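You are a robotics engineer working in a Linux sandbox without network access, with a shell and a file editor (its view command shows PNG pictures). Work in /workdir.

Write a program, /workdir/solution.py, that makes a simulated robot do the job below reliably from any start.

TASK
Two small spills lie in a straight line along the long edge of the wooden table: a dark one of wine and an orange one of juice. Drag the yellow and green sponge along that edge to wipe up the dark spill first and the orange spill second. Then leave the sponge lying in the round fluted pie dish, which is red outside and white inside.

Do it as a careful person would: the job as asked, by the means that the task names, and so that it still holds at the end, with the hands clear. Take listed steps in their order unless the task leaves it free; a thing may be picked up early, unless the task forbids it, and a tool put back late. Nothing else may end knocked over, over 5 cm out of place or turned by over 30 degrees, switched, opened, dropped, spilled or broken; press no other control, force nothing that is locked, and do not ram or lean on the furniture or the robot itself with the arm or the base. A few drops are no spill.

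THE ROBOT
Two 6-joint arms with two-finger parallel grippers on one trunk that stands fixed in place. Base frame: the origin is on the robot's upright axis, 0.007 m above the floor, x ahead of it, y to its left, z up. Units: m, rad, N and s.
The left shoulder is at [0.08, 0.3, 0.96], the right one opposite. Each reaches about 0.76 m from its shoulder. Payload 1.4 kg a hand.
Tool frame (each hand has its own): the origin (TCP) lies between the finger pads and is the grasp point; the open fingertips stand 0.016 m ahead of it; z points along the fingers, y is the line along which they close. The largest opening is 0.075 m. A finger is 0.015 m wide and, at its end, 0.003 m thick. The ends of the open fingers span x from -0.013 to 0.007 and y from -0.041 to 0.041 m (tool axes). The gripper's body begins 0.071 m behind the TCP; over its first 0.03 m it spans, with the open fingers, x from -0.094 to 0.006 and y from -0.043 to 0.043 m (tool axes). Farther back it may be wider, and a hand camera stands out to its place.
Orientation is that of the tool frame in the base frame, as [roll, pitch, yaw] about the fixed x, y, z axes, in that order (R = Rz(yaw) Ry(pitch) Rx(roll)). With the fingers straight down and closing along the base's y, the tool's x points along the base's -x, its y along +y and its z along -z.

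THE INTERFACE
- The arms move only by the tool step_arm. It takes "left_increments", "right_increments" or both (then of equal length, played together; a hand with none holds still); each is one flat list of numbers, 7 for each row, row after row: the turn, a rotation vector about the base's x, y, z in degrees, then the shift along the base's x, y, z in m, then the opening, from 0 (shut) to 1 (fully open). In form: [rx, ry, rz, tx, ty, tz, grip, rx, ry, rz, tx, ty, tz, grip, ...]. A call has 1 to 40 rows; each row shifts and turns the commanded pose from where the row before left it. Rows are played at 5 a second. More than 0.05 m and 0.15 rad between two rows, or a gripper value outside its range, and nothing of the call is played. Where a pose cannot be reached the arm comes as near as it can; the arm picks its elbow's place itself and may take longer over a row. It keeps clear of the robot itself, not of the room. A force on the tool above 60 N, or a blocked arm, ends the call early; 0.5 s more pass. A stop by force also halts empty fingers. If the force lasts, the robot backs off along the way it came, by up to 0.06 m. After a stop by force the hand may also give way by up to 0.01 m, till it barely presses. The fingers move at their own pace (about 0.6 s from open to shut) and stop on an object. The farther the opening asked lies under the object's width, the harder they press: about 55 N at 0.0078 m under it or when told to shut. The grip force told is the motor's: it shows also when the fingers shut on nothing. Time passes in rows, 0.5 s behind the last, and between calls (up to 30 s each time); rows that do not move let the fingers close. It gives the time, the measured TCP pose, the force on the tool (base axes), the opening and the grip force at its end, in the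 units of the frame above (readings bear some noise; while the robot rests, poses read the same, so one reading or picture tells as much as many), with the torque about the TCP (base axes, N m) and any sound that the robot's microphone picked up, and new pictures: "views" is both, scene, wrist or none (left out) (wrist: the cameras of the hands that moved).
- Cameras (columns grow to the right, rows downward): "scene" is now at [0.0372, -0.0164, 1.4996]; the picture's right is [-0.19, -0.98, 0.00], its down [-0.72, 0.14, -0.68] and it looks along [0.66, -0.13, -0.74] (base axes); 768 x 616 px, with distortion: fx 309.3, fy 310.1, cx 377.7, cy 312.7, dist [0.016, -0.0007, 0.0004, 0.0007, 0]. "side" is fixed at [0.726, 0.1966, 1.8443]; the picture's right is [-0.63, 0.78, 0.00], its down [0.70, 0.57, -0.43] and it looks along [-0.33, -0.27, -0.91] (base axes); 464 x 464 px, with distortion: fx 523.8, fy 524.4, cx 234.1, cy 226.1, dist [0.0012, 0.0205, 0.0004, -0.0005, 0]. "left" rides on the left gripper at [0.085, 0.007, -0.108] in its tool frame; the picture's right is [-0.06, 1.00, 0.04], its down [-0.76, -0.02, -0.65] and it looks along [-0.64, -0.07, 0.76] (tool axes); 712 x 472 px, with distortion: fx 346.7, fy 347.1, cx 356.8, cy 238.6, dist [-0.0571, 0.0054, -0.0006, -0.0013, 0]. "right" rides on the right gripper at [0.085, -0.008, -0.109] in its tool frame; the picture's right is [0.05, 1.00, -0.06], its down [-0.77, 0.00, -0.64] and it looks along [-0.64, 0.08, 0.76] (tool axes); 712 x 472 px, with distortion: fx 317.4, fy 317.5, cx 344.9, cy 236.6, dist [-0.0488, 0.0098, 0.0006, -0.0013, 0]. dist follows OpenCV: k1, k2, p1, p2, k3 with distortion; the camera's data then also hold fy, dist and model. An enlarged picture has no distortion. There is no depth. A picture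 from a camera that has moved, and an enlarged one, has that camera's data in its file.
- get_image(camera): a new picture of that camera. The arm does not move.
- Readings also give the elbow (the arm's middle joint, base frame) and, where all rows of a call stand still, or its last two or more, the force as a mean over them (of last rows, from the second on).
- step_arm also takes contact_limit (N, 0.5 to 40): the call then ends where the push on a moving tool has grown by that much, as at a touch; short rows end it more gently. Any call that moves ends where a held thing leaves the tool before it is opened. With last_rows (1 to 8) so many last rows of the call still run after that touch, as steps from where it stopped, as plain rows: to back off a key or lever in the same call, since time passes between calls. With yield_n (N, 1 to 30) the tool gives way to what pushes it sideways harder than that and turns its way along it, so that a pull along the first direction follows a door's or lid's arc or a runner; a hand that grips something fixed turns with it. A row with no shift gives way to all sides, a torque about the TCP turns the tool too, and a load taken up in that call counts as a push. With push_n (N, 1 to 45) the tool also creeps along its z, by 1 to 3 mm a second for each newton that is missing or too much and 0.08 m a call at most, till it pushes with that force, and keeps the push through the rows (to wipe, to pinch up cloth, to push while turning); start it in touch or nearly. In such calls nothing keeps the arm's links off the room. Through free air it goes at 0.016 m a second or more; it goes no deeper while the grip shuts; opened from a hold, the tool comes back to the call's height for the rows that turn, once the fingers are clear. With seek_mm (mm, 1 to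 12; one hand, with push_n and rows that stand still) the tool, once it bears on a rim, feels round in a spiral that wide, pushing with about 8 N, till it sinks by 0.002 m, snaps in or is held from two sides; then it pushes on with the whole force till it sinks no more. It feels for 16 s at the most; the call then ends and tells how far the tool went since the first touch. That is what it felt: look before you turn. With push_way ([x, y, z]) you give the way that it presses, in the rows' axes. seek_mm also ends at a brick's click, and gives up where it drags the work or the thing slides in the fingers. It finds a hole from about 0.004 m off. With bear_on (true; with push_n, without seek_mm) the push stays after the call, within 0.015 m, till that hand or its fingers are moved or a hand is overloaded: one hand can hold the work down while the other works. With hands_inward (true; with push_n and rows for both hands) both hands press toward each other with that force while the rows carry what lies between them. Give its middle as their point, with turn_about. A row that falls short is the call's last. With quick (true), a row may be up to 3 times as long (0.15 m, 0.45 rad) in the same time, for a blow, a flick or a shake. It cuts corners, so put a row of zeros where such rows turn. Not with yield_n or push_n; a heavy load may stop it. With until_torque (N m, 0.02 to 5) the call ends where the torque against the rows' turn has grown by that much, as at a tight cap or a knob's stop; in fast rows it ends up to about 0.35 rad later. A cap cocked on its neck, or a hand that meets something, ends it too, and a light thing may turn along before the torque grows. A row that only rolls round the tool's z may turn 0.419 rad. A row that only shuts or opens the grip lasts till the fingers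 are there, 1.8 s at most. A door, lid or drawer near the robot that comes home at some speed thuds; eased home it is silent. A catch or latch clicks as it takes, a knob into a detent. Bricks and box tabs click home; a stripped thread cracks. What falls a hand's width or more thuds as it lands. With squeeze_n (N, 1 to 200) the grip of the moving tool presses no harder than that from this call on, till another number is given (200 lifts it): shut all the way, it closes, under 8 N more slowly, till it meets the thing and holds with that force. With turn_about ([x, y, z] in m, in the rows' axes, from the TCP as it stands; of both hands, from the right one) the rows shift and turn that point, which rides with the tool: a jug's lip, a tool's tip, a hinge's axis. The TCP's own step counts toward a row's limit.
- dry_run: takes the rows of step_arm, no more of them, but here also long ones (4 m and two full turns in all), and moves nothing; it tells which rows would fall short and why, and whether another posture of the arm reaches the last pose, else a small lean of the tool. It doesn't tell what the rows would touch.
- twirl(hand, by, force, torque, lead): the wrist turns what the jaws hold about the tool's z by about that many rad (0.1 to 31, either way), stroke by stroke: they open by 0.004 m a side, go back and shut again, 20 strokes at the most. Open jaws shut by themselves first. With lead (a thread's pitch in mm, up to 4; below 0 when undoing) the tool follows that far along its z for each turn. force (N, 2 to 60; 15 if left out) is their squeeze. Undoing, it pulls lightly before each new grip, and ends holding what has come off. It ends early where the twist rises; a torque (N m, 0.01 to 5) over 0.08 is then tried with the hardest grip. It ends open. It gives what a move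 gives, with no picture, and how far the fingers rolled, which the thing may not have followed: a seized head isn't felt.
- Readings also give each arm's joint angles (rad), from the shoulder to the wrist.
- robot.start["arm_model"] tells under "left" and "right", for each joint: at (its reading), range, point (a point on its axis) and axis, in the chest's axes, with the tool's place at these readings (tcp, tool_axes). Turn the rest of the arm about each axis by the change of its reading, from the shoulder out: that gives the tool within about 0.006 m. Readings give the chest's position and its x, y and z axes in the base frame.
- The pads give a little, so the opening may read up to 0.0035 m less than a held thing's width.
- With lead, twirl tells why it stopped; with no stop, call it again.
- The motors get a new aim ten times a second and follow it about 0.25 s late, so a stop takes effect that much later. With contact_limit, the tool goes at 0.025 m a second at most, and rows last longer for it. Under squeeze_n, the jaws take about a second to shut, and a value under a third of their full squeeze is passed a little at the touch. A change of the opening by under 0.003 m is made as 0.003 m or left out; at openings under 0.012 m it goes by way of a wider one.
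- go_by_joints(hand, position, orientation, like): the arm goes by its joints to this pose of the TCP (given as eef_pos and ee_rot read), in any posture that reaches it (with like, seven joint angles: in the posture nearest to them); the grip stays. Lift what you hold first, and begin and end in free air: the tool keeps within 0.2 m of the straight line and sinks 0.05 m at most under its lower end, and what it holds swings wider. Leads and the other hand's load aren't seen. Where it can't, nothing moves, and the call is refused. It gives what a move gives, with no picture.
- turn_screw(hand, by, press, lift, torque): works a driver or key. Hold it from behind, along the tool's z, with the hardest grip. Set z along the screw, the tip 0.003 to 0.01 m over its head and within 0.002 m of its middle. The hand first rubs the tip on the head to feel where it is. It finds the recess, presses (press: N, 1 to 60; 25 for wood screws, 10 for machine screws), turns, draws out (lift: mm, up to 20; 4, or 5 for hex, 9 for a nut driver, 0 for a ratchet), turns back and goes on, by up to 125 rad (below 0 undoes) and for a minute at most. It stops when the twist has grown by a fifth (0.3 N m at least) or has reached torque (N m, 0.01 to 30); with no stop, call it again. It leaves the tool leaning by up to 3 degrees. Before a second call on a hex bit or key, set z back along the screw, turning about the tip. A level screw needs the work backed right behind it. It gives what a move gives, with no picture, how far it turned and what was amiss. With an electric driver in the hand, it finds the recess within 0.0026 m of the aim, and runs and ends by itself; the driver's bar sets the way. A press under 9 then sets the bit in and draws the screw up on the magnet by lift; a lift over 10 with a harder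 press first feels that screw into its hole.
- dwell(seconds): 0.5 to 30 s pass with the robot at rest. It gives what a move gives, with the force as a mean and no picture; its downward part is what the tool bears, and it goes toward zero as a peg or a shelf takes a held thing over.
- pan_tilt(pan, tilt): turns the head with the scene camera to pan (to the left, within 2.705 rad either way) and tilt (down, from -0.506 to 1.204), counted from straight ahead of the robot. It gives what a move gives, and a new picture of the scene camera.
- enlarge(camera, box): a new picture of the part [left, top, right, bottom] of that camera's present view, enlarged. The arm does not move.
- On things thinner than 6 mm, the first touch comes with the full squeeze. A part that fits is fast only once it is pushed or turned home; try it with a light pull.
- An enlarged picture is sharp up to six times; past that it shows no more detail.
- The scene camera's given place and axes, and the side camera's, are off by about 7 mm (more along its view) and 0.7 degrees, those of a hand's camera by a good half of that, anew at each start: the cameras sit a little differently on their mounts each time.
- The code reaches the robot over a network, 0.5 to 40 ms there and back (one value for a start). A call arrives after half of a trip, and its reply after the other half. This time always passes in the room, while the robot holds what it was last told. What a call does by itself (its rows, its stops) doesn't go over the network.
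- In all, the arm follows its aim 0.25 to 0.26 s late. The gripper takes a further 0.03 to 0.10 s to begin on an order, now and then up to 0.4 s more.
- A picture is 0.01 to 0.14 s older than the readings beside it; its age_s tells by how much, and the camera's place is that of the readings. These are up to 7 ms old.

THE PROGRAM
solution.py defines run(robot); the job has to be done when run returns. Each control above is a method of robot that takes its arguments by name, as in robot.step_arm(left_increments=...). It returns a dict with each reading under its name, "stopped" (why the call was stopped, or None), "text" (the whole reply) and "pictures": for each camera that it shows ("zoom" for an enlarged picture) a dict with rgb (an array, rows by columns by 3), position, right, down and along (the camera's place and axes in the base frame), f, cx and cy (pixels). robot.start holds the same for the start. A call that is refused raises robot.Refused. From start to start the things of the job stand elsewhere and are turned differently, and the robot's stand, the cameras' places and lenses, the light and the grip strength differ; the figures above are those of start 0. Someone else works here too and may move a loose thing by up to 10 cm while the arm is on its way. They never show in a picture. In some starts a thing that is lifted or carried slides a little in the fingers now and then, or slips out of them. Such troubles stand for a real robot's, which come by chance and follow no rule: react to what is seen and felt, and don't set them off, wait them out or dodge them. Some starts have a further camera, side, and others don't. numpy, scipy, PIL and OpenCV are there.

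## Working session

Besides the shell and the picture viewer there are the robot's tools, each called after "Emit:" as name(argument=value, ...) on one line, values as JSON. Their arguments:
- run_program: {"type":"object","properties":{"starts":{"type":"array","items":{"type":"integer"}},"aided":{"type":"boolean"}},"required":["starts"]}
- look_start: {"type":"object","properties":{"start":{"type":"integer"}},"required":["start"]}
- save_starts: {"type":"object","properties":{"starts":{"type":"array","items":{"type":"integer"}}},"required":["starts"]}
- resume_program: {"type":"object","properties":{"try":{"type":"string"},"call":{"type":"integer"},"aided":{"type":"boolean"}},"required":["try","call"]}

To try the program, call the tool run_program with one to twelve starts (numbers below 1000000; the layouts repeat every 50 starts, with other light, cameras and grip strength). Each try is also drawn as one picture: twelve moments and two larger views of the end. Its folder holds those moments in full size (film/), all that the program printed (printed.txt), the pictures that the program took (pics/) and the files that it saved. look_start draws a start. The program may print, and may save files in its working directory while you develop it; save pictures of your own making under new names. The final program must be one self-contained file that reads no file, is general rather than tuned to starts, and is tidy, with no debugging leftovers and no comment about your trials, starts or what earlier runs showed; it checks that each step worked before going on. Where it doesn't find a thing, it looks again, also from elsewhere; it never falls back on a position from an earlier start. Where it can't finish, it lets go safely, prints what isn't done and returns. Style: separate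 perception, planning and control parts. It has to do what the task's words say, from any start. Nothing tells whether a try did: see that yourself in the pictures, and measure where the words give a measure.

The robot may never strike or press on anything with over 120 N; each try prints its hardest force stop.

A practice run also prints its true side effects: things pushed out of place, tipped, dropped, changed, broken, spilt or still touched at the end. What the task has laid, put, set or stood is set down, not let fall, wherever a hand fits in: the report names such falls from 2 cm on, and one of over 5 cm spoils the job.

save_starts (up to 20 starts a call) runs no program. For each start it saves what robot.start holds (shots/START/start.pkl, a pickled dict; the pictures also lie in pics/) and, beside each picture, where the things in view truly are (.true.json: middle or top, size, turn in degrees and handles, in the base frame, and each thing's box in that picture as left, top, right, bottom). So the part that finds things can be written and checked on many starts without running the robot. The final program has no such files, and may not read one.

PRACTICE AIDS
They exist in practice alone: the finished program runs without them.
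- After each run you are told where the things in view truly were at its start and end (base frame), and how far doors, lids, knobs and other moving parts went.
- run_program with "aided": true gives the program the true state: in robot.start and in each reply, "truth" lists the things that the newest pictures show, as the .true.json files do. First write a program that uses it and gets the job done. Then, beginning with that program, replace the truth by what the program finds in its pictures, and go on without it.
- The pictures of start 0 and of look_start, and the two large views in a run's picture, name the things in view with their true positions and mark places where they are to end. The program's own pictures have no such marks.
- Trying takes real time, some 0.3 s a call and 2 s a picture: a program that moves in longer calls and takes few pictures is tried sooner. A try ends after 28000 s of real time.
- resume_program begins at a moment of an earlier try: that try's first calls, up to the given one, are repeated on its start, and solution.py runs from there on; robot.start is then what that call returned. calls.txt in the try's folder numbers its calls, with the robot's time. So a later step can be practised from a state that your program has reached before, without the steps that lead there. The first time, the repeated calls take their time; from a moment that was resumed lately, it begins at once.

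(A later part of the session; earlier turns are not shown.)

```bash
cd /workdir && cat src/c_plan.py
```

```text
# ======================================================================================
# Planning
# ======================================================================================

GRIP_WIDTH = 0.036      # the fingers' gap while they hold the sponge
CARRY = 0.035           # how high the sponge is carried over what lies below it
# Strokes: the run-up to the spill, how far the sponge's track reaches beyond the spill, and the cost.
STROKES = ((0.16, 0.02, 0.0), (0.08, 0.02, 0.3), (0.04, 0.02, 1.0), (0.04, 0.01, 2.0), (0.04, 0.002, 3.5))
CHANGE = 1.5            # the cost of letting go of the sponge and taking it anew
DRAG, DRAG_EFFORT = 2.0, 8.0   # the cost of a drag under the fingertips, and of each metre of it
BLOCKED = 1000.0        # the cost from which on a pose or a plan is impossible
YAWS = compass(24)
SPOT_SPACING = 0.03
SHORT_DRAG = 0.03       # too short to turn the sponge much, or to tip it over
DRAG_LAG = 0.008        # how far a dragged sponge stays behind its command
SURE_REACH = 0.75       # beyond it the map is not exact enough to plan with
# The places on the sponge's top where the fingertips may press to drag it.
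TOUCHES = np.array(list(product(np.linspace(-0.036, 0.036, 19), np.linspace(-0.024, 0.024, 13), SPONGE[2:])))
RANDOM = np.random.default_rng(0)


@dataclass(eq=False)
class Hold:
    """A way for a hand to move the sponge."""
    arm: Arm
    tool: np.ndarray     # the tool's pose in the sponge's frame
    cost: float = 0.0

    def sponge_at(self, tool):
        return tool @ np.linalg.inv(self.tool)


class Grip(Hold):
    """The sponge between the fingers, across its width."""
    opening = FULL_OPENING

    @staticmethod
    def backed_off(tool, share=1.0):
        return shifted(tool, share * (0.025 * UP - 0.05 * tool[..., :3, 2]))


class Pin(Hold):
    """The sponge pressed to the table under the shut fingertips."""
    opening = 0.0

    @staticmethod
    def backed_off(tool, share=1.0):
        return shifted(tool, share * np.array([-0.008, 0.0, 0.035]))


@dataclass
class Move:
    purpose: str         # "take", "wipe", "place", "set aside", "drag", "drag over" or "measure"
    hold: Hold
    route: np.ndarray    # tool poses that lead to where the work begins
    sponges: np.ndarray  # the sponge's poses during the work


def list_grips(arms):
    """Leaning the hand and holding the sponge off-centre both add reach."""
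    return [Grip(arm, frame([-np.copysign(offset, lean), 0.0, 0.025], tool_axes(0, lean)), (offset / 0.027) ** 4 + 0.004 * abs(lean - 15))
            for arm, (lean, offset) in product(arms, [*product((-30, -15, 0, 15, 25, 35, 42), (0.0, 0.02)), (42, 0.032)])]


def list_pins():
    """Tool poses with the fingertips at the origin and the camera to one side, and their costs."""
    azimuth, lean, roll = np.array([*product(range(-60, 61, 15), (35, 45, 54, 62, 68), (-88, -70, 70, 88)),
                                    *product(range(-40, 41, 5), (73, 77, 80), (-92, -76, 76, 92))]).T
    axes = tool_axes(azimuth, lean, roll)
    # Nearly flat fingers may bear on the sponge with their flank, and turn it.
    costs = np.interp(lean, (54, 68, 80), (0.0, 0.7, 3.3)) + 0.01 * (88 - abs(roll))
    return frame(axes @ (0.003, 0.0, 0.003 - FINGERTIP), axes), costs


def tipping_risks(sponge, way):
    """The cost of each touch for a drag. Friction puts the load on the sole ahead of the fingertips,
    and the sponge tilts if that nears its outline; a short drag cannot turn it or tip it over."""
    sole, longness = Rectangle(np.zeros(2), 0.0, SPONGE[:2] / 2), np.interp(length(way) / SHORT_DRAG, (1, 2), (0, 1))
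    loads = TOUCHES + 1.1 * SPONGE[2] * way @ axes_of(sponge) / length(way)
    least = 0.002 + 0.007 * longness
    return (strain((sole.inside(loads) - least) / (0.022 - least)) + strain((sole.inside(TOUCHES) - 0.004) / 0.01)
            + (1 + 2 * longness) * (length((TOUCHES + loads)[:, :2] / 2) / 0.03) ** 2)


def rest_pose(arm):
    """Beside the robot, out of the head camera's view of the table."""
    azimuth = 55 * arm.side
    return frame(arm.base + 0.25 * heading(np.radians(azimuth)) + 0.1 * UP, tool_axes(azimuth, 20))


def first_way_to_rest(arm, tool):
    """Up and in, and only then aside, since nothing is known of the table yet."""
    out = place_of(tool)[:2] - arm.base[:2]
    place = arm.base[:2] + out * min(1.0, 0.25 / length(out))
    return [frame(at_height(place, max(1.02, place_of(tool)[2])), axes_of(tool)), rest_pose(arm)]


def pressing(arm, tool, force):
    """The command under which the soft joints bring the tool to a pose where it exerts a force on the sponge."""
    joints = arm.solve(shifted(tool, 0.0015 * force * UP))[0]
    levers = (place_of(arm.tool(joints + 1e-4 * np.eye(6))) - place_of(arm.tool(joints))) / 1e-4
    return arm.tool(joints + levers @ force / JOINT_STIFFNESS)


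def drag_stops(tool, sponges):
    """The tool's poses along a drag, at most a short drag apart, and ending a little beyond it."""
    shifts = place_of(sponges) - place_of(sponges[0])
    shifts[-1] *= 1 + DRAG_LAG / length(shifts[-1])
    gone = np.r_[0, np.cumsum(length(np.diff(shifts, axis=0)))]
    stops = np.linspace(0, gone[-1], 2 + int(gone[-1] / SHORT_DRAG))
    return shifted(tool, np.transpose([np.interp(stops, gone, part) for part in shifts.T]))


def strain(room):
    """The cost of having only a share of the room that is wanted."""
    share = np.clip(room, 0, 1)
    return 3 * (1 - share) ** 2 / (share + 0.2) + BLOCKED * (room < 0)


def cheapest(costs, count):
    """The indices of the few lowest costs that are possible at all."""
    return [np.unravel_index(i, costs.shape) for i in np.argsort(costs, None)[:count] if costs.flat[i] < BLOCKED]


class Workspace:
    """Judges poses by their reach and their clearance, and finds routes between them."""

    SPONGE_SPHERES = np.array(list(product((-0.033, 0, 0.033), (-0.018, 0.018), [SPONGE[2] / 2])))
    PINS, PIN_COSTS = list_pins()

    def __init__(self, scene, caution=0.0):
        self.scene, self.caution = scene, caution   # caution: further clearance that is wanted

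    def room_from_things(self, centres, radii, doubt):
        """The share of the wanted clearance that spheres keep from the dish's wall and from the glasses."""
        dish = self.scene.dish
        x, y, z = np.moveaxis(centres - self.scene.height * UP, -1, 0)
        out = np.sqrt((x - dish.centre[0]) ** 2 + (y - dish.centre[1]) ** 2) - dish.radius + DISH_WALL
        up_the_wall = np.clip((out * DISH_WALL + z * DISH_HEIGHT) / (DISH_WALL ** 2 + DISH_HEIGHT ** 2), 0, 1)
        gap = np.sqrt((out - up_the_wall * DISH_WALL) ** 2 + (z - up_the_wall * DISH_HEIGHT) ** 2) - radii
        room = gap / (0.018 + doubt)
        above = np.maximum(z - GLASS_HEIGHT, 0)
        for glass in self.scene.glasses:
            beside = np.maximum(np.sqrt((x - glass[0]) ** 2 + (y - glass[1]) ** 2) - GLASS_RADIUS, 0)
            room = np.minimum(room, (np.sqrt(beside ** 2 + above ** 2) - radii - 0.005) / (0.03 + doubt))
        return room.min(-1)

    def arm_cost(self, arm, tools, opening, ground=0.0):
        scene = self.scene
        joints, spare = arm.solve(tools)
        room, reached = spare / 0.02, spare > 0
        centres, radii = arm.spheres(joints[reached], opening)
        # The hand's true tilt is uncertain, so parts far from the TCP need more clearance.
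        doubt = self.caution + 0.13 * np.minimum(length(centres[:1] - place_of(tools[reached][:1])[:, None]), 0.16)
        ground = np.maximum(ground, DISH_FLOOR * (length(centres[..., :2] - scene.dish.centre) < scene.dish.radius))
        above = np.maximum(centres[..., 2] - scene.height - ground, 0)
        beside = np.minimum(scene.table.inside(centres) + 0.03, 0)
        from_table = ((np.sqrt(above ** 2 + beside ** 2) - radii) / (0.003 + doubt)).min(-1)
        room[reached] = np.min([room[reached], from_table, self.room_from_things(centres, radii, doubt)], 0)
        return strain(room) + 0.4 * np.maximum(1 - spare / 0.08, 0) ** 2

    def sponge_cost(self, sponges, spills=()):
        """The sponge stays over the table, off the things on it, and off the given spills."""
        centres, radius = carried(sponges, self.SPONGE_SPHERES), SPONGE[2] / 2
        room = np.minimum(self.room_from_things(centres, radius, 0.0),
                          (self.scene.table.inside(place_of(sponges)) - 0.01) / 0.045)
        for spill in spills:
            room = np.minimum(room, (-spill.area.inside(centres).max(-1) - radius) / 0.025)
        return strain(room)

    def repetition(self, tools):
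        """What has been tried before, and has not finished the stage, costs more each time."""
        return sum(1.5 * np.exp(-(travel(tried, tools) / 0.05) ** 2) for tried in self.scene.tried)

    def handling_cost(self, hold, sponges):
        """What it costs to take or to leave the sponge in these poses."""
        tools = sponges @ hold.tool
        costs = self.arm_cost(hold.arm, tools, hold.opening)
        free = costs < BLOCKED
        costs[free] = np.maximum(costs[free], self.arm_cost(hold.arm, hold.backed_off(tools[free]), hold.opening))
        return costs + self.repetition(tools)

    def pin_costs(self, arm, tracks):
        """What it costs to lead the fingertips along each track of points, with each of the pins."""
        costs = np.zeros((len(tracks), len(self.PINS)))
        for points in np.swapaxes(tracks, 0, 1):
            i, j = np.nonzero(costs < BLOCKED)
            costs[i, j] = np.maximum(costs[i, j], self.arm_cost(arm, shifted(self.PINS[j], points[i]), Pin.opening))
        return costs + self.PIN_COSTS + self.repetition(shifted(self.PINS, tracks[:, :1]))

    def sight_gap(self, arm, tools, point):
        """How far the arm keeps from the head camera's line of sight to a point on the table."""
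        centres, radii = arm.spheres(arm.solve(tools)[0], FULL_OPENING)
        sight = at_height(point, self.scene.height) - self.scene.eye
        return (length(np.cross(centres - self.scene.eye, sight)) / length(sight) - radii).min(-1)

    def obstruction(self, tools, sponge):
        """How far dish and glasses get in the way of the hand camera's view of the sponge."""
        sights = carried(tools, CAMERA_IN_TOOL[None]) - place_of(sponge)
        points = place_of(sponge) + sights * np.linspace(0.3, 0.9, 12)[:, None]
        return np.maximum(1 - self.room_from_things(points, 0.0, 0.0), 0)

    def close_lookout(self, hold, tool, sponge):
        """The last pose on the hand's way to the sponge from which its camera has a free view."""
        shares = np.linspace(0.65, 1.85, 7)
        tools = hold.backed_off(tool, shares[:, None])
        blocked = self.arm_cost(hold.arm, hold.arm.within_reach(tools), hold.opening) >= BLOCKED
        return tools[(shares + 3 * self.obstruction(tools, sponge) + BLOCKED * blocked).argmin()]

    def lookout(self, hold, sponge, count=1500):
        """A pose well clear of everything, in which both the hand's and the head's camera see the sponge."""
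        spins = RANDOM.normal(size=(count, 3)) * RANDOM.uniform(0, 0.5, (count, 1))
        axes = Rotation.from_rotvec(spins).as_matrix() @ axes_of(sponge @ hold.tool)
        sights, distances = RANDOM.uniform((-0.6, -0.3, 1), (-0.3, 0.3, 1), (count, 3)), RANDOM.uniform(0.18, 0.32, count)
        sights = np.einsum("nij,nj->ni", axes, sights * (distances / length(sights))[:, None])
        tools = frame(place_of(sponge) - sights - axes @ CAMERA_IN_TOOL, axes)
        blocking = self.obstruction(tools, sponge)
        hiding = np.maximum(1 - self.sight_gap(hold.arm, tools, place_of(sponge)) / 0.04, 0)
        costs = self.arm_cost(hold.arm, tools, FULL_OPENING, SPONGE[2]) + blocking + hiding + 4 * distances + 0.5 * length(spins)
        return tools[costs.argmin()]

    def detours(self, arm, start, end, grip, count=160):
        """Tool poses scattered about the way between two others."""
        first, last = arm.solve(np.array([start, end]))[0]
        tools = arm.tool(first + RANDOM.random((count, 1)) * (last - first))
        scatter = np.linspace(0, 1, count)[:, None] * RANDOM.normal(size=(count, 4))
        scatter[:, 2] = np.abs(scatter[:, 2])
        if grip is None:
            return shifted(tools, 0.13 * scatter[:, :3])
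        sponges, height = grip.sponge_at(tools), self.scene.height + CARRY + 0.09 * scatter[:, 2]
        return lying(place_of(sponges) + 0.1 * scatter[:, :3], height, yaw_of(sponges) + 0.6 * scatter[:, 3]) @ grip.tool

    def route(self, arm, start, end, opening, grip=None):
        """Tool poses that lead from start to end, empty-handed or with the sponge; None if there is no way."""
        def pose_cost(tools):
            if grip is None:
                return self.arm_cost(arm, tools, opening, SPONGE[2])
            sponges = grip.sponge_at(tools)
            return (self.arm_cost(arm, tools, opening) + self.sponge_cost(sponges, self.scene.spills[1:])
                    + 8 * np.maximum(place_of(sponges)[..., 2] - self.scene.height - CARRY, 0))

        def leg_cost(origins, targets):
            tools = between(origins, targets, 28)
            costs = pose_cost(tools)
            costs = np.where(travel(start, tools) < 0.03, np.minimum(costs, 30), costs)
            under_way = np.minimum(travel(start, tools), travel(tools, end)) > 0.03
            return (travel(origins, targets) * (1 + 3 * costs.mean(-1)) + 0.2 * (costs * under_way).max(-1)
                    + BLOCKED * (costs.max(-1) >= BLOCKED))

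        vias = np.r_[[start, end], self.detours(arm, start, end, grip)]
        first, last = leg_cost(start, vias), leg_cost(vias, end)
        i, j = (np.r_[np.arange(len(vias)), RANDOM.choice(np.argsort(legs)[:70], 300)] for legs in (first, last))
        totals = first[i] + leg_cost(vias[i], vias[j]) + last[j] + 0.03 * (i > 1)
        best = totals.argmin()
        return np.array([vias[i[best]], vias[j[best]], end]) if totals[best] < BLOCKED else None


def half_extents(yaws):
    """How far the sponge's sole reaches along and across a line, when it is turned against it."""
    return np.moveaxis(carried(lying([0, 0], 0, yaws), sponge_points(margin=-0.004)).max(-2)[..., :2], -1, 0)


class Planner:
    """Chooses the next move, looking ahead through the stages that are left: each spill, then the dish."""

    def __init__(self, scene, grips):
        self.scene, self.grips, self.space = scene, grips, Workspace(scene)
        self.arms = list(dict.fromkeys(grip.arm for grip in grips))
        along, across = (np.arange(0.06 - half, half - 0.05, SPOT_SPACING) for half in scene.table.half)
        self.centres = scene.table.to_base(np.stack(np.meshgrid(along, across), -1))
        self.cells = KDTree(self.centres.reshape(-1, 2))
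        self.spots = lying(self.centres[:, :, None], scene.height, YAWS)
        lines = [spill.area.to_base(spill.wet.centre + np.outer(np.arange(-0.14, 0.14, 0.012), (1, 0))) for spill in scene.spills]
< truncated 43 characters >[self.cells.data, *lines]))
        tops = lying(self.sites.data, scene.height + SPONGE[2], 0.0)
        tracks = place_of(np.stack([tops, Pin.backed_off(tops)], 1))
        self.site_costs = np.hstack([self.space.pin_costs(arm, tracks) for arm in self.arms]).astype(np.float32)
        self.onward = []   # for each stage: what is still to pay once the sponge is let go at each spot
        self.now = self.later = self.leaving = None
        self.look_ahead()

    def near(self, values, sponges):
        """The values of the spots that are nearest to the given poses."""
        cells = self.cells.query(place_of(sponges)[..., :2])[1]
        turns = np.round(yaw_of(sponges) / YAWS[1]).astype(int) % values.shape[-1]
        return values.reshape(-1, values.shape[-1])[cells, turns]

    def pinning(self, tracks):
        """Roughly what it costs to drag the sponge along tracks of points, with the best arm and pin."""
        ways = tracks[..., -1:, :] - tracks[..., :1, :]
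        touches = tracks - 0.022 * ways / np.maximum(length(ways), SPOT_SPACING)[..., None]
        return self.site_costs[self.sites.query(touches)[1]].max(-2).min(-1)

    def strokes(self, stage):
        """Ways to wipe along the edge in a grip, over a spill and back in a second lane, and their costs."""
        spill, paths, costs = self.scene.spills[stage], [], []
        for yaw, (run_up, margin, cost) in product(YAWS, STROKES):
            # How far the sole reaches from its middle, straight along and across the stroke.
            along, across = 1 / (np.abs(turn("z", yaw)[:2, :2]) / (SPONGE[:2] / 2 - 0.003)).max(1)
            lane = max(spill.wet.half[1] + margin - across, margin / 2)
            end = max(spill.wet.half[0] - along, -0.01) + 2 * margin + 0.02 * abs(np.sin(2 * yaw))
            corners = np.array([(-run_up, -lane), (end, -lane), (end, lane), (-min(run_up, 0.07), lane)])
            paths.append(lying(spill.area.to_base(spill.wet.centre + corners), self.scene.height, spill.area.yaw + yaw))
            costs.append(cost + 40 * lane)
        paths = np.array(paths)
        return paths, costs + self.space.sponge_cost(paths, self.scene.spills[stage + 1:]).max(-1)

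    def drags_over(self, stage, sponges):
        """For each pose, the drag that joins the spills' line and goes over a spill, and its cost."""
        spill, yaws = self.scene.spills[stage], yaw_of(sponges)
        x, y = np.moveaxis(spill.area.to_local(place_of(sponges)) - spill.wet.centre, -1, 0)
        along, across = half_extents(yaws - spill.area.yaw)
        way, slack = np.where(x < 0, 1, -1), across - spill.wet.half[1] - 0.01
        lane = np.where(slack > 0, np.clip(y, -slack / 2, slack / 2), np.copysign(slack, y))
        run_up = np.maximum(np.abs(x) - spill.wet.half[0], 0.001)
        swerve = np.clip(lane - y, -0.6 * run_up, 0.6 * run_up)
        # The sponge has to end where it does not hide the spill's place from the head camera.
        shade = SPONGE[2] * spill.area.to_local(self.scene.eye)[0] / (self.scene.eye[2] - self.scene.height)
        end = way * (spill.wet.half[0] + along + 0.012 + np.maximum(way * shade, 0))
        corners = np.stack([np.stack([x, x + way * np.minimum(run_up, 3 * np.abs(swerve) + 0.001), end], -1),
                            np.stack([y, y + swerve, y + swerve], -1)], -1)
        paths = lying(spill.area.to_base(spill.wet.centre + corners), self.scene.height, yaws[..., None])
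        missed = np.abs(y + swerve - lane) + np.maximum(-slack, 0) + np.maximum(spill.wet.half[0] - np.abs(x), 0)
        passed = np.linspace(paths[..., 1:, :, :], paths[..., :-1, :, :], 4, endpoint=False)
        return paths, (DRAG + DRAG_EFFORT * np.abs(end - x) + 300 * missed + BLOCKED * (missed > 0.03)
                       + self.space.sponge_cost(passed, self.scene.spills[stage + 1:]).max((0, -1)))

    def placings(self, arm):
        """Ways from above the rim down to the dish's floor, and their costs; tilting the sponge adds reach."""
        dish = self.scene.dish
        floor = at_height(dish.centre, self.scene.height + DISH_FLOOR)
        out = at_height(floor - arm.base, 0.0)
        out /= length(out)
        poses, costs = [], []
        offsets = np.linspace(0, dish.radius - DISH_WALL - 0.027, 9)
        for offset, tilt, gap in product(offsets, np.radians([-16, -8, 0, 8, 16, 24, 36]), (0, 0.012)):
            pose = frame(floor - offset * out, turn("z", YAWS) @ turn("y", -tilt))
            corners = carried(pose, sponge_points())
            rise = gap + (floor[2] + dish.depth_profile(corners) - corners[..., 2]).max(-1)
            poses.append(shifted(pose, rise[:, None] * UP))
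            costs.append(12 * offset + (rise / 0.01) ** 2)
        way_in = np.outer((1.0, 0.5, 0.0), (DISH_HEIGHT - DISH_FLOOR + CARRY) * UP - DISH_WALL * out)
        paths = shifted(np.concatenate(poses)[:, None], way_in)
        return paths, np.concatenate(costs) + np.minimum(self.space.sponge_cost(paths), (BLOCKED, 2, 2)).max(-1)

    def work(self, stage, arm):
        """The ways to do a stage in a grip, and what they cost whatever the grip."""
        return self.strokes(stage) if stage < len(self.scene.spills) else self.placings(arm)

    def work_costs(self, stage, grip, work):
        paths, costs = work
        moving = self.space.arm_cost(grip.arm, paths @ grip.tool, GRIP_WIDTH).max(-1)
        if stage < len(self.scene.spills):
            return costs + moving
        return costs + np.maximum(moving, self.space.handling_cost(grip, paths[:, -1]))

    def distance_to(self, stage, sponges):
        places = [spill.area.centre for spill in self.scene.spills] + [self.scene.dish.centre]
        return length(place_of(sponges)[..., :2] - places[stage])

    def drags_between_spots(self):
        """For each two spots: the spots on the line between them, and what it costs to drag along it."""
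        cells = self.cells.data
        lines = np.linspace(cells[:, None], cells, 7, axis=2)
        pinning = np.minimum([self.pinning(tracks) for tracks in lines[:, :, ::3]], 50)
        return self.cells.query(lines)[1], DRAG + DRAG_EFFORT * length(cells - cells[:, None]) + pinning

    def look_ahead(self):
        """Work back from the last stage. For each grip this gives what the next stage costs (now), what
        those after it cost (later), and what all cost if the sponge is first set down at a spot (leaving)."""
        spills, spots, space = self.scene.spills, self.spots, self.space
        handling = np.stack([space.handling_cost(grip, spots) for grip in self.grips], -1)
        lines, dragging = self.drags_between_spots()
        best = np.zeros(len(self.grips))
        for stage in reversed(range(len(spills) + 1)):
            works = {arm: self.work(stage, arm) for arm in self.arms}
            self.now, self.later = np.array([self.work_costs(stage, g, works[g.arm]).min() for g in self.grips]), best
            direct = self.now + self.later + self.distance_to(stage, spots)[..., None]
            crowding = space.sponge_cost(spots, spills[stage + 1:]) + BLOCKED * self.scene.dish.covers(spots)
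            drags = dragging[..., None] + crowding.reshape(-1, len(YAWS))[lines].max(2)
            by_drag = by_change = np.inf
            if stage < len(spills):
                paths, by_drag = self.drags_over(stage, spots)
                by_drag += self.pinning(place_of(paths)[..., :2]) + self.near(self.onward[0], paths[..., -1, :, :])
            for _ in range(4):
                onward = (handling + [grip.cost for grip in self.grips] + np.minimum(direct, by_change)).min(-1)
                onward = np.minimum(np.minimum(onward, np.roll(onward, len(YAWS) // 2, -1)), by_drag)
                # The sponge never comes to lie quite as planned, so a spot's neighbours count too.
                around = ndimage.uniform_filter(np.minimum(onward, onward.min() + 6), 3, mode=("nearest", "nearest", "wrap"))
                onward = CHANGE + crowding + np.maximum(onward, (onward + around) / 2)
                self.leaving = handling + (onward + space.sponge_cost(spots, spills[stage:]))[..., None]
                by_change = self.leaving.min((0, 1, 2)) + 0.2
                by_drag = np.minimum(by_drag, (drags + onward.reshape(-1, len(YAWS))).min(1).reshape(onward.shape))
            self.onward.insert(0, onward)
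            best = np.minimum(self.now + self.later, by_change)

    def grip_choices(self):
        """The cheapest ways to grip the sponge where it lies, each with its cost."""
        sponges = self.scene.sponge @ lying([0, 0], 0, compass(2))
        to_spots = np.array([travel(sponge, self.spots) for sponge in sponges])
        costs = np.array([grip.cost + self.space.handling_cost(grip, sponges)
                          + np.minimum(self.now[i] + self.later[i] + self.distance_to(0, sponges),
                                       (self.leaving[..., i] + to_spots).min((1, 2, 3)))
                          for i, grip in enumerate(self.grips)])
        return [(costs[i, side], Move("take", self.grips[i], None, sponges[[side]])) for i, side in cheapest(costs, 5)]

    def drag_paths(self):
        """The ways to drag the sponge from where it lies, to a better spot or (the last) over the spill, and their costs."""
        sponge, spills = self.scene.sponge, self.scene.spills
        here, far = place_of(sponge), self.centres[length(self.centres - place_of(sponge)[:2]) > 0.04]
        ends = lying(np.r_[(here + SHORT_DRAG * heading(YAWS))[:, :2], far], self.scene.height, yaw_of(sponge))
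        paths, passed = np.linspace(sponge, ends, 3, axis=1), between(sponge, ends, 8)[:, 1:]
        costs = DRAG + DRAG_EFFORT * travel(sponge, ends) + self.near(self.onward[0], ends)
        costs += self.space.sponge_cost(passed, spills[1:]).max(-1)
        costs += np.minimum(self.space.sponge_cost(passed, spills[:1]).max(-1), 0.9 * CHANGE)
        if not spills:
            return paths, costs, ["drag"] * len(ends)
        path, cost = self.drags_over(0, sponge[None])
        cost += self.near(self.onward[1], path[:, -1]) - 0.5
        return np.r_[paths, path], np.r_[costs, cost], ["drag"] * len(ends) + ["drag over"]

    def drag_choices(self, to_beat):
        """The cheapest ways to drag the sponge, each with its cost."""
        sponge, space, choices = self.scene.sponge, self.space, []
        paths, costs, purposes = self.drag_paths()
        touches = carried(sponge, TOUCHES)
        reaching = {arm: space.pin_costs(arm, touches[:, None]).min(1) for arm in self.arms}
        for (i,), arm in product(cheapest(costs, len(costs)), self.arms):
            path, way = paths[i], place_of(paths[i, -1] - sponge)
            risks = costs[i] + tipping_risks(sponge, way)
            least, distances = risks + reaching[arm], length(touches + way - arm.base)
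            # Where the path's end is hard to reach, a touch nearer to the arm may serve.
            for j in dict.fromkeys((least + weight * distances).argmin() for weight in (0, 100, 400)):
                if least[j] < to_beat + 0.3:
                    passed = np.concatenate([path[:1], *between(path[:2], path[1:], 5), Pin.backed_off(path[::2])])
                    totals = risks[j] + space.pin_costs(arm, place_of(passed - sponge)[None] + touches[j])[0]
                    tool = np.linalg.inv(sponge) @ shifted(space.PINS[totals.argmin()], touches[j])
                    choices.append((totals.min(), Move(purposes[i], Pin(arm, tool), None, path)))
                    to_beat = min(to_beat, totals.min())
        return [choice for choice in choices if choice[0] < BLOCKED]

    def measuring_move(self):
        """The map may put the sponge a little too far away; the nearer hand's camera can tell."""
        sponge = self.scene.sponge
        arm = min(self.arms, key=lambda arm: length(place_of(sponge) - arm.base))
        x, y, _ = place_of(sponge) - arm.base
        axes = tool_axes(np.degrees(np.arctan2(y, x) - yaw_of(sponge)), 70, 88)
        return Move("measure", Pin(arm, frame(SPONGE[2] * UP, axes)), None, sponge[None])

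    def begin(self):
        """The next move of an empty hand; its route ends where the hand looks at the sponge."""
        measuring, choices = self.measuring_move(), []
        arm = measuring.hold.arm
        if arm.error.any() or length(place_of(self.scene.sponge) - arm.base) < SURE_REACH:
            choices += self.grip_choices()
            choices += self.drag_choices(choices[0][0] if choices else BLOCKED)
            choices.sort(key=lambda choice: choice[0])
        for move in [move for _, move in choices[:8]] + [measuring]:
            arm = move.hold.arm
            wary = Workspace(self.scene, caution=0.015 if arm.calibrated else 0.03)
            move.route = wary.route(arm, rest_pose(arm), wary.lookout(move.hold, move.sponges[0]), FULL_OPENING)
            if move.route is not None:
                return move
        raise Setback("no hand has a free way towards the sponge")

    def proceed(self, grip, tool):
        """The next move with the sponge in hand: the next stage, or to a spot where another hold takes over."""
        index, work = self.grips.index(grip), self.work(0, grip.arm)
        paths = [*work[0], *self.spots.reshape(-1, 1, 4, 4)]
        costs = np.r_[self.work_costs(0, grip, work) + self.later[index] - 0.5, self.leaving[..., index].ravel()]
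        starts = np.array([path[0] for path in paths])
        starts[:, 2, 3] = np.maximum(starts[:, 2, 3], self.scene.height + CARRY)
        starts = starts @ grip.tool
        way = travel(tool, starts)
        # Where no route leads to the best choices, nearer ones are tried.
        for (i,) in dict.fromkeys(choice for weight in (1, 3, 8) for choice in cheapest(costs + weight * way, 4)):
            route = self.space.route(grip.arm, tool, starts[i], GRIP_WIDTH, grip)
            if route is not None:
                purpose = "set aside" if i >= len(work[0]) else "wipe" if self.scene.spills else "place"
                return Move(purpose, grip, route, paths[i])
        raise Setback("there is no way on with the sponge")


def way_out_of_sight(scene, grip, tool):
    """A route that takes arm and sponge out of the head camera's view of the spill that is due."""
    space, area, held = Workspace(scene, caution=0.02), scene.spills[0].area, grip.sponge_at(tool)
    steps = RANDOM.uniform(-1, 1, (3000, 3)) * (0.22, 0.22, 0.7)
    sponges = lying(place_of(held) + steps, scene.height + CARRY, yaw_of(held) + steps[:, 2])
    tools = sponges @ grip.tool
    costs = space.arm_cost(grip.arm, tools, GRIP_WIDTH) + space.sponge_cost(sponges, scene.spills) + 4 * travel(tool, tools)
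    costs += strain((space.sight_gap(grip.arm, tools, area.centre) - area.half.max() - 0.035) / 0.03)
    for choice in cheapest(costs + BLOCKED * scene.dish.covers(sponges), 3):
        route = space.route(grip.arm, tool, tools[choice], GRIP_WIDTH, grip)
        if route is not None:
            return route
    return None
```

```bash
cd /workdir && cat src/d_ctrl.py; cat dev/trace.py
```

```text
# ======================================================================================
# Control
# ======================================================================================

BRISK, STEADY, SLOW, CREEP = 0.035, 0.022, 0.012, 0.007   # m a row
SET_FORCE, DRAG_FORCE, WIPE_FORCE = 2.0, 2.7, 4.5        # N
SPONGE_FRICTION = 0.8


class Rig:
    """Moves the arms, and keeps their commanded poses and their latest readings."""

    def __init__(self, robot):
        self.robot, self.reply = robot, robot.start
        self.arms = Arm("left", 1.0), Arm("right", -1.0)
        self.command = {arm: self.pose(arm) for arm in self.arms}
        self.opening = {arm: FULL_OPENING for arm in self.arms}

    def pose(self, arm):
        axes = Rotation.from_euler("xyz", self.reply[f"{arm.name}_ee_rot"]).as_matrix()
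        return frame(self.reply[f"{arm.name}_eef_pos"] - arm.error, axes)

    def aim(self, arm):
        return shifted(self.command[arm], -arm.error)

    def width(self, arm):
        return self.reply[f"{arm.name}_grip_width"]

    def grips(self, arm):
        return self.reply[f"{arm.name}_grip_force"] > 1.0

    def move(self, arm, poses, pace, rest=0):
        """Go through the poses in straight lines, then stand still for some rows."""
        for _ in range(8):
            aims = [self.aim(arm)]
            for pose in poses:
                shift, spin = difference(aims[-1], pose)
                count = int(max(length(shift), length(spin) / 4) / pace + 0.99)
                aims.extend(between(aims[-1], pose, count) if count else [])
            poses = self.play(arm, arm.within_reach(np.array(aims + aims[-1:] * rest))[1:])
            if not len(poses):
                return
        raise Setback(f"the {arm.name} arm keeps stopping")

    def play(self, arm, aims):
        """Play a row for each aim; returns those that are left if a mere squashing of the sponge stops the arm."""
        for first in range(0, len(aims), 40):
            part = np.r_[[self.aim(arm)], aims[first:first + 40]]
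            shifts, spins = difference(part[:-1], part[1:])
            rows = np.c_[np.degrees(spins), shifts, np.full(len(shifts), self.opening[arm] / FULL_OPENING)]
            self.reply = self.robot.step_arm(**{f"{arm.name}_increments": rows.ravel().tolist()})
            self.command[arm] = shifted(part[-1], arm.error)
            reason = self.reply["stopped"] or ("it does not follow" if travel(part[-1], self.pose(arm)) > 0.08 else None)
            if reason:
                self.command_outright(arm, self.pose(arm))
                squashed = re.search(r"row (\d+).*held thing left", reason)
                if squashed and self.grips(arm):
                    return aims[first + int(squashed[1]) - 1:]
                raise Setback(f"the {arm.name} arm stopped: {reason}")
        return []

    def command_outright(self, arm, pose):
        """Rows only change the command, and a stop shifts it; naming a pose close by makes it known again."""
        self.command[arm] = target = shifted(pose, arm.error)
        try:
            self.reply = self.robot.go_by_joints(
                hand=arm.name, position=place_of(target).tolist(), like=list(self.reply[f"{arm.name}_joint angles"]),
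                orientation=Rotation.from_matrix(axes_of(target)).as_euler("xyz").tolist())
        except self.robot.Refused:
            self.command[arm] = shifted(self.pose(arm), arm.error)

    def go_to_rest(self, arm, route):
        self.move(arm, route, BRISK)
        self.command_outright(arm, route[-1])
        self.opening[arm] = FULL_OPENING

    def set_opening(self, arm, opening):
        self.opening[arm] = opening
        self.move(arm, [], SLOW, rest=3)

    def settle_at(self, arm, pose):
        """Go to a pose nearby, correcting the command until the readings agree with it, most closely along
        the line on which the fingers close; returns whether they do."""
        for attempt in range(8):
            error = place_of(pose) - place_of(self.pose(arm))
            if attempt and length(error @ axes_of(pose) / (0.004, 0.0015, 0.004)) < 0.75 + 0.25 * attempt:
                return True
            step = np.clip(0.7 * error, -0.005, 0.005) if attempt else error
            lead = place_of(self.aim(arm)) + step - place_of(pose)
            self.move(arm, [shifted(pose, np.clip(lead, -0.015, 0.015))], CREEP, rest=1)
        return False

    def press(self, arm, tool, force, pace):
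        self.move(arm, [pressing(arm, tool, -force * UP)], pace)

    def slide(self, arm, tools, force, pace):
        """Pull the sponge, which is pressed on the table at the first pose, through the others."""
        commands = []
        for start, end in zip(tools, tools[1:]):
            way = place_of(end) - place_of(start)
            push = force * (SPONGE_FRICTION * way / length(way) - UP)
            commands += [pressing(arm, tool, push) for tool in (start, *between(start, end, 1 + int(length(way) / 0.06)))]
        self.move(arm, commands, pace, rest=1)


# ======================================================================================
# The job
# ======================================================================================

MOST_STEPS, MOST_SETBACKS = 50, 12


class Job:
    def __init__(self, robot):
        self.rig = Rig(robot)
        self.eyes = Eyes(self.rig)
        self.scene = self.eyes.scene
        self.grips = list_grips(self.rig.arms)
        self.hold = None       # the Grip or Pin of the hand that is away from its rest
        self.carrying = False

    def run(self):
        for arm in self.rig.arms:
            self.eyes.hand_view(arm)
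            self.rig.go_to_rest(arm, first_way_to_rest(arm, self.rig.pose(arm)))
        setbacks, step = 0, self.advance
        for _ in range(MOST_STEPS):
            try:
                if step():
                    print("The sponge lies in the pie dish.")
                    return
                step = self.advance
            except (Setback, self.rig.robot.Refused) as setback:
                print(f"Setback: {setback}.")
                setbacks, step = setbacks + 1, self.withdraw
                if setbacks == MOST_SETBACKS:
                    break
        self.give_up()

    def advance(self):
        """Do the next step; returns whether the whole job is seen to be done."""
        scene = self.scene
        if self.carrying:
            move = Planner(scene, self.grips).proceed(self.hold, self.rig.aim(self.hold.arm))
        else:
            self.eyes.survey()
            if not scene.spills and scene.dish.holds(scene.sponge):
                return True
            move = Planner(scene, self.grips).begin()
        steps = {"take": self.take, "wipe": self.wipe, "place": self.place, "set aside": self.set_aside,
                 "drag": self.drag, "drag over": self.drag, "measure": self.measure}
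        steps[move.purpose](move)
        return False

    def calibrate(self, expected, tolerance):
        """Tie the hand's readings to the map by where its camera sees the sponge; returns the tool's pose there."""
        seen = self.eyes.measure_sponge(self.hold.arm, expected)
        if seen is None or length(place_of(seen) - place_of(expected)) > tolerance or seen[:, 0] @ expected[:, 0] < 0.975:
            raise Setback("the hand's camera does not show the sponge where it was")
        self.hold.arm.error += place_of(seen) - place_of(expected)
        return frame(place_of(expected), axes_of(seen)) @ self.hold.tool

    def go_to_lookout(self, move):
        self.hold = move.hold
        self.rig.move(move.hold.arm, move.route, BRISK, rest=2)
        if sponge_has_moved(self.eyes.glance(), move.sponges[0]):
            raise Setback("the sponge has been moved")

    def measure(self, move):
        self.go_to_lookout(move)
        self.calibrate(move.sponges[0], 0.07)
        raise Setback("the sponge lies at the limit of the arms' reach")

    def approach(self, move):
        """Bring the hand just above the sponge, looking on the way; returns the tool's pose at the sponge."""
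        rig, hold, arm, sponge = self.rig, move.hold, move.hold.arm, move.sponges[0]
        self.scene.tried.append(sponge @ hold.tool)
        self.go_to_lookout(move)
        tool = sponge @ hold.tool if arm.calibrated else self.calibrate(sponge, 0.07)
        space = Workspace(self.scene)
        route = space.route(arm, rig.aim(arm), hold.backed_off(tool), hold.opening)
        if route is None or space.handling_cost(hold, move.sponges).max() >= BLOCKED:
            raise Setback("the hand has no room at the sponge")
        rig.opening[arm], arm.calibrated = hold.opening, False
        rig.move(arm, route, STEADY, rest=1)
        rig.settle_at(arm, space.close_lookout(hold, tool, sponge))
        tool, arm.calibrated = self.calibrate(sponge, 0.022), True
        return tool

    def take(self, move):
        """A finger that came down on the sponge's edge would flip it, so the last bit is done in small steps."""
        rig, hold, tool = self.rig, move.hold, self.approach(move)
        rig.settle_at(hold.arm, hold.backed_off(tool, 0.45))
        tool = self.calibrate(move.sponges[0], 0.01)
        for share in (0.36, 0.2, 0.0):
            if not rig.settle_at(hold.arm, hold.backed_off(tool, share)):
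                raise Setback("the fingers did not get down beside the sponge")
        self.carrying = True
        rig.set_opening(hold.arm, GRIP_WIDTH)
        self.carry([shifted(tool, CARRY * UP)], SLOW)

    def drag(self, move):
        """Pull the sponge bit by bit, and stop if it starts to turn or to tilt."""
        rig, arm, tool = self.rig, move.hold.arm, self.approach(move)
        if move.purpose == "drag over":
            self.scene.spills[0].wipes += 1
        sponge, stops = move.hold.sponge_at(tool), drag_stops(tool, move.sponges)
        opaque = Workspace(replace(self.scene, glasses=[]))
        rig.press(arm, tool, DRAG_FORCE, CREEP)
        for start, stop in zip(stops, stops[1:]):
            rig.slide(arm, [start, stop], DRAG_FORCE, CREEP)
            expected = shifted(sponge, place_of(rig.pose(arm)) - place_of(tool))
            if opaque.obstruction(stop, expected) < 0.25 and not self.eyes.sponge_follows(arm, expected):
                break
        rig.press(arm, stop, DRAG_FORCE / 2, CREEP)
        self.withdraw()

    def carry(self, route, pace=STEADY):
        self.rig.move(self.hold.arm, route, pace)
        if not self.rig.grips(self.hold.arm):
            raise Setback("the sponge is not between the fingers")

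    def wipe(self, move):
        spill, tools = self.scene.spills[0], move.sponges @ self.hold.tool
        self.carry(move.route)
        spill.wipes += 1
        self.rig.press(self.hold.arm, tools[0], WIPE_FORCE, SLOW)
        self.rig.slide(self.hold.arm, tools, WIPE_FORCE, SLOW)
        self.rig.press(self.hold.arm, tools[-1], WIPE_FORCE / 2, SLOW)
        self.carry([shifted(tools[-1], CARRY * UP)], SLOW)
        route = way_out_of_sight(self.scene, self.hold, self.rig.aim(self.hold.arm))
        if route is not None:
            self.carry(route)
        if route is None or not self.eyes.update_spills(self.eyes.glance()):
            self.withdraw()

    def place(self, move):
        centre = self.scene.dish.centre
        self.carry(move.route)
        self.eyes.glance()
        if length(self.scene.dish.centre - centre) < 0.012:
            self.withdraw(move.sponges[-1])

    def set_aside(self, move):
        self.carry(move.route)
        self.withdraw(move.sponges[-1])

    def let_go(self):
        """Open the fingers and back off; foam that clings to a fingertip is set down once more."""
        rig, grip, arm = self.rig, self.hold, self.hold.arm
        rig.set_opening(arm, FULL_OPENING)
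        down, pressed = rig.pose(arm), rig.aim(arm)
        for aside in (0.0, 0.006, -0.006, 0.012, -0.012):
            if aside:
                rig.move(arm, [shifted(pressed, aside * axes_of(down)[:, 1])], SLOW, rest=2)
            rig.move(arm, [down, grip.backed_off(down, 1.15)], SLOW, rest=1)
            if not self.eyes.sponge_clings(arm, grip.sponge_at(down), grip.sponge_at(rig.pose(arm))):
                return

    def withdraw(self, sponge=None):
        """Set the sponge down, in the given pose or where it is, let go, and return to rest."""
        rig, hold, scene = self.rig, self.hold, self.scene
        if hold is None:
            return
        arm, carrying, self.carrying = hold.arm, self.carrying, False
        if carrying and rig.grips(arm):
            if sponge is None:
                held = hold.sponge_at(rig.pose(arm))
                sponge = lying(place_of(held), scene.height + DISH_FLOOR * scene.dish.holds(held), yaw_of(held))
            tool = sponge @ hold.tool
            rig.move(arm, [shifted(tool, 0.01 * UP), tool, pressing(arm, tool, -SET_FORCE * UP)], SLOW, rest=1)
        if rig.opening[arm] == GRIP_WIDTH:
            self.let_go()
        elif place_of(rig.pose(arm))[2] < scene.height + SPONGE[2] + CARRY:
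            rig.move(arm, [shifted(rig.pose(arm), 0.005 * UP), hold.backed_off(rig.pose(arm), 1.2)], SLOW)
        route = Workspace(scene, caution=0.015).route(arm, rig.aim(arm), rest_pose(arm), rig.opening[arm])
        if route is None:
            rig.move(arm, [shifted(rig.aim(arm), CARRY * UP)], SLOW)
            raise Setback("the hand has no free way back")
        rig.go_to_rest(arm, route)
        self.hold = None

    def give_up(self):
        try:
            self.withdraw()
        except (Setback, self.rig.robot.Refused) as setback:
            print(f"Setback: {setback}.")
        spills = [spill.name for spill in self.scene.spills] if self.scene.spills is not None else ["wine", "juice"]
        print("Not done:", ", ".join([f"wiping up the {name} spill" for name in spills] + ["leaving the sponge in the pie dish"]))


def run(robot):
    Job(robot).run()


# ---------------- dev only ----------------
def hs(m):
    h=m.hold; T=h.tool if isinstance(h,Grip) else m.sponges[0]@h.tool
    z=T[:3,2]; lean=np.degrees(np.arccos(-z[2])); az=np.degrees(np.arctan2(z[1],z[0]))
    if isinstance(h,Grip): return f"{h.arm.name[0].upper()}grip{lean*np.sign(z[0]+1e-9):.0f}/{abs(T[0,3])*1000:.0f}"
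    r=tool_axes(az,lean).T@T[:3,:3]
    return f"{h.arm.name[0].upper()}pin({az:.0f},{lean:.0f},{np.degrees(np.arctan2(r[1,0],r[0,0])):.0f})"
def run(robot):
    import sys, pickle, time, traceback
    out = sys.stdout
    sys.stdout = open('log.txt', 'w', buffering=1)
    np.set_printoptions(linewidth=200, suppress=True, precision=3)
    brief = []
    def ps(p): return 'None' if p is None else f"({p[0,3]:.3f},{p[1,3]:.3f},{p[2,3]:.3f},{np.degrees(yaw_of(p))%180:.0f})"
    first = {}
    def ts(r):
        o = ''
        for s in r.get('truth', []):
            if s['name']=='sponge':
                c=np.array(s['corners']);e=[c[1]-c[0]+c[2]-c[3],c[2]-c[1]+c[3]-c[0]];L=[np.linalg.norm(x[:2]) for x in e];k=int(np.argmax(L))
                o += f"truth {s['centre']} {np.degrees(np.arctan2(e[k][1],e[k][0]))%180:.0f} top {s['top_z']} "
            elif s['name'] in ('pie dish', 'wine glass'):
                old = first.setdefault(s['name'], [])
                if not any(length(np.array(s['centre']) - c) < 0.002 for c in old): old.append(np.array(s['centre'])); o += f"NEW {s['name']} {s['centre']} "
        return o
    shots = []
    class R:
        start = robot.start; Refused = robot.Refused
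        def __getattr__(s, name):
            def f(**k):
                try: r = getattr(robot, name)(**k)
                except robot.Refused as e: print('    REFUSED', name, e); brief.append('(refused)'); raise
                if r.get('stopped'): print('    STOPPED', r['stopped']); brief.append('(stop)')
                if 'out of reach' in r['text']: print('    REACH', [l for l in r['text'].split('\n') if 'reach' in l]); brief.append('(reach)')
                if 'sound' in r['text'] or 'hear' in r['text']: print('    SOUND', [l for l in r['text'].split('\n') if 'sound' in l or 'hear' in l]); brief.append('(sound)')
                if r.get('pictures'):
                    print(f'  pic{len(shots)}', name, k.get('camera'), ts(r))
                    shots.append(dict(name=name, pictures=r['pictures'], truth=r.get('truth'), reply={a: b for a, b in job.rig.reply.items() if a != 'pictures'}, errors=[a.error.copy() for a in job.rig.arms],
                        scene=pickle.loads(pickle.dumps(__import__('dataclasses').asdict(job.scene)))))
                return r
            return f
    job = Job(R())
    def wrap(cls, name, before=None, after=None):
        old = getattr(cls, name)
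        def f(*a, **k):
            if before: before(*a, **k)
            r = old(*a, **k)
            if after: after(r, *a, **k)
            return r
        setattr(cls, name, f)
    def moved(r, s, arm, *a, **k):
        d, w = difference(s.aim(arm), s.pose(arm)); q = s.reply; hand = arm.name
        print(f"    t={q['t']:.1f} {hand} at {place_of(s.pose(arm))} err {(d*1000).round()} rot {np.degrees(w).round(1)} F {q[hand+'_force']} w {q[hand+'_grip_width']} {q[hand+'_grip_force']}")
    wrap(Rig, 'move', None, moved)
    def mv(m, *a):
        print(m.purpose, hs(m), *[ps(p) for p in m.sponges], 'via', *[ps(p) for p in m.route])
        brief.append({'take': hs(m), 'drag': hs(m), 'drag over': hs(m)}.get(m.purpose, m.purpose.split()[-1]) + (':' + job.scene.spills[0].name if m.purpose in ('wipe', 'drag over') else ''))
    for n in ('begin', 'proceed'): wrap(Planner, n, None, mv)
    def ms(r, s, h, e):
        shots[-1]['expected'] = e
        print('  measured', ps(r), 'expected', ps(e), 'error so far', h.error)
    wrap(Eyes, 'measure_sponge', None, ms)
    def fs(r, p, g):
        if r is not None and len(g) == 1:
            d, w = difference(g[0], r); print('  follow', (d*1000).round(), np.degrees(w).round(1))
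        elif len(g) == 1: print('  follow None')
        if len(g) == 1: shots[-1]['dragged'] = g[0]
    old_fit = fit_sponge
    def fit2(p, g):
        r = old_fit(p, g); fs(r, p, g); return r
    globals()['fit_sponge'] = fit2
    wrap(Eyes, 'sponge_follows', None, lambda r, *a: r or brief.append('(cut)'))
    def sp(c): return ' '.join(f"{p.name} {p.area.centre} wet {(p.wet.centre*1000).round()} {(p.wet.half*1000).round()}" for p in c.spills)
    def sv(r, s, *a):
        c = s.scene; print('  scene sponge', ps(c.sponge), 'dish', c.dish.centre, round(c.dish.radius, 3), 'glasses', *c.glasses, sp(c))
    wrap(Eyes, 'survey', None, sv); wrap(Eyes, 'glance', None, sv)
    wrap(Eyes, 'update_spills', None, lambda r, s, p: print('  spill visible', r, sp(s.scene)))
    wrap(Setback, '__init__', lambda s, t: brief.append('[' + t[:70] + ']'))
    wrap(Job, 'give_up', lambda s, *a: brief.append('GIVE UP'))
    try:
        job.run()
    except Exception:
        print(traceback.format_exc()); brief.append('CRASH ' + traceback.format_exc()[-400:])
    for s in shots:
        for p in s['pictures'].values(): p.pop('rgb')
    pickle.dump(shots, open('shots.pkl', 'wb'))
    print(' '.join(brief)); sys.stdout = out; print(' '.join(brief))
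```

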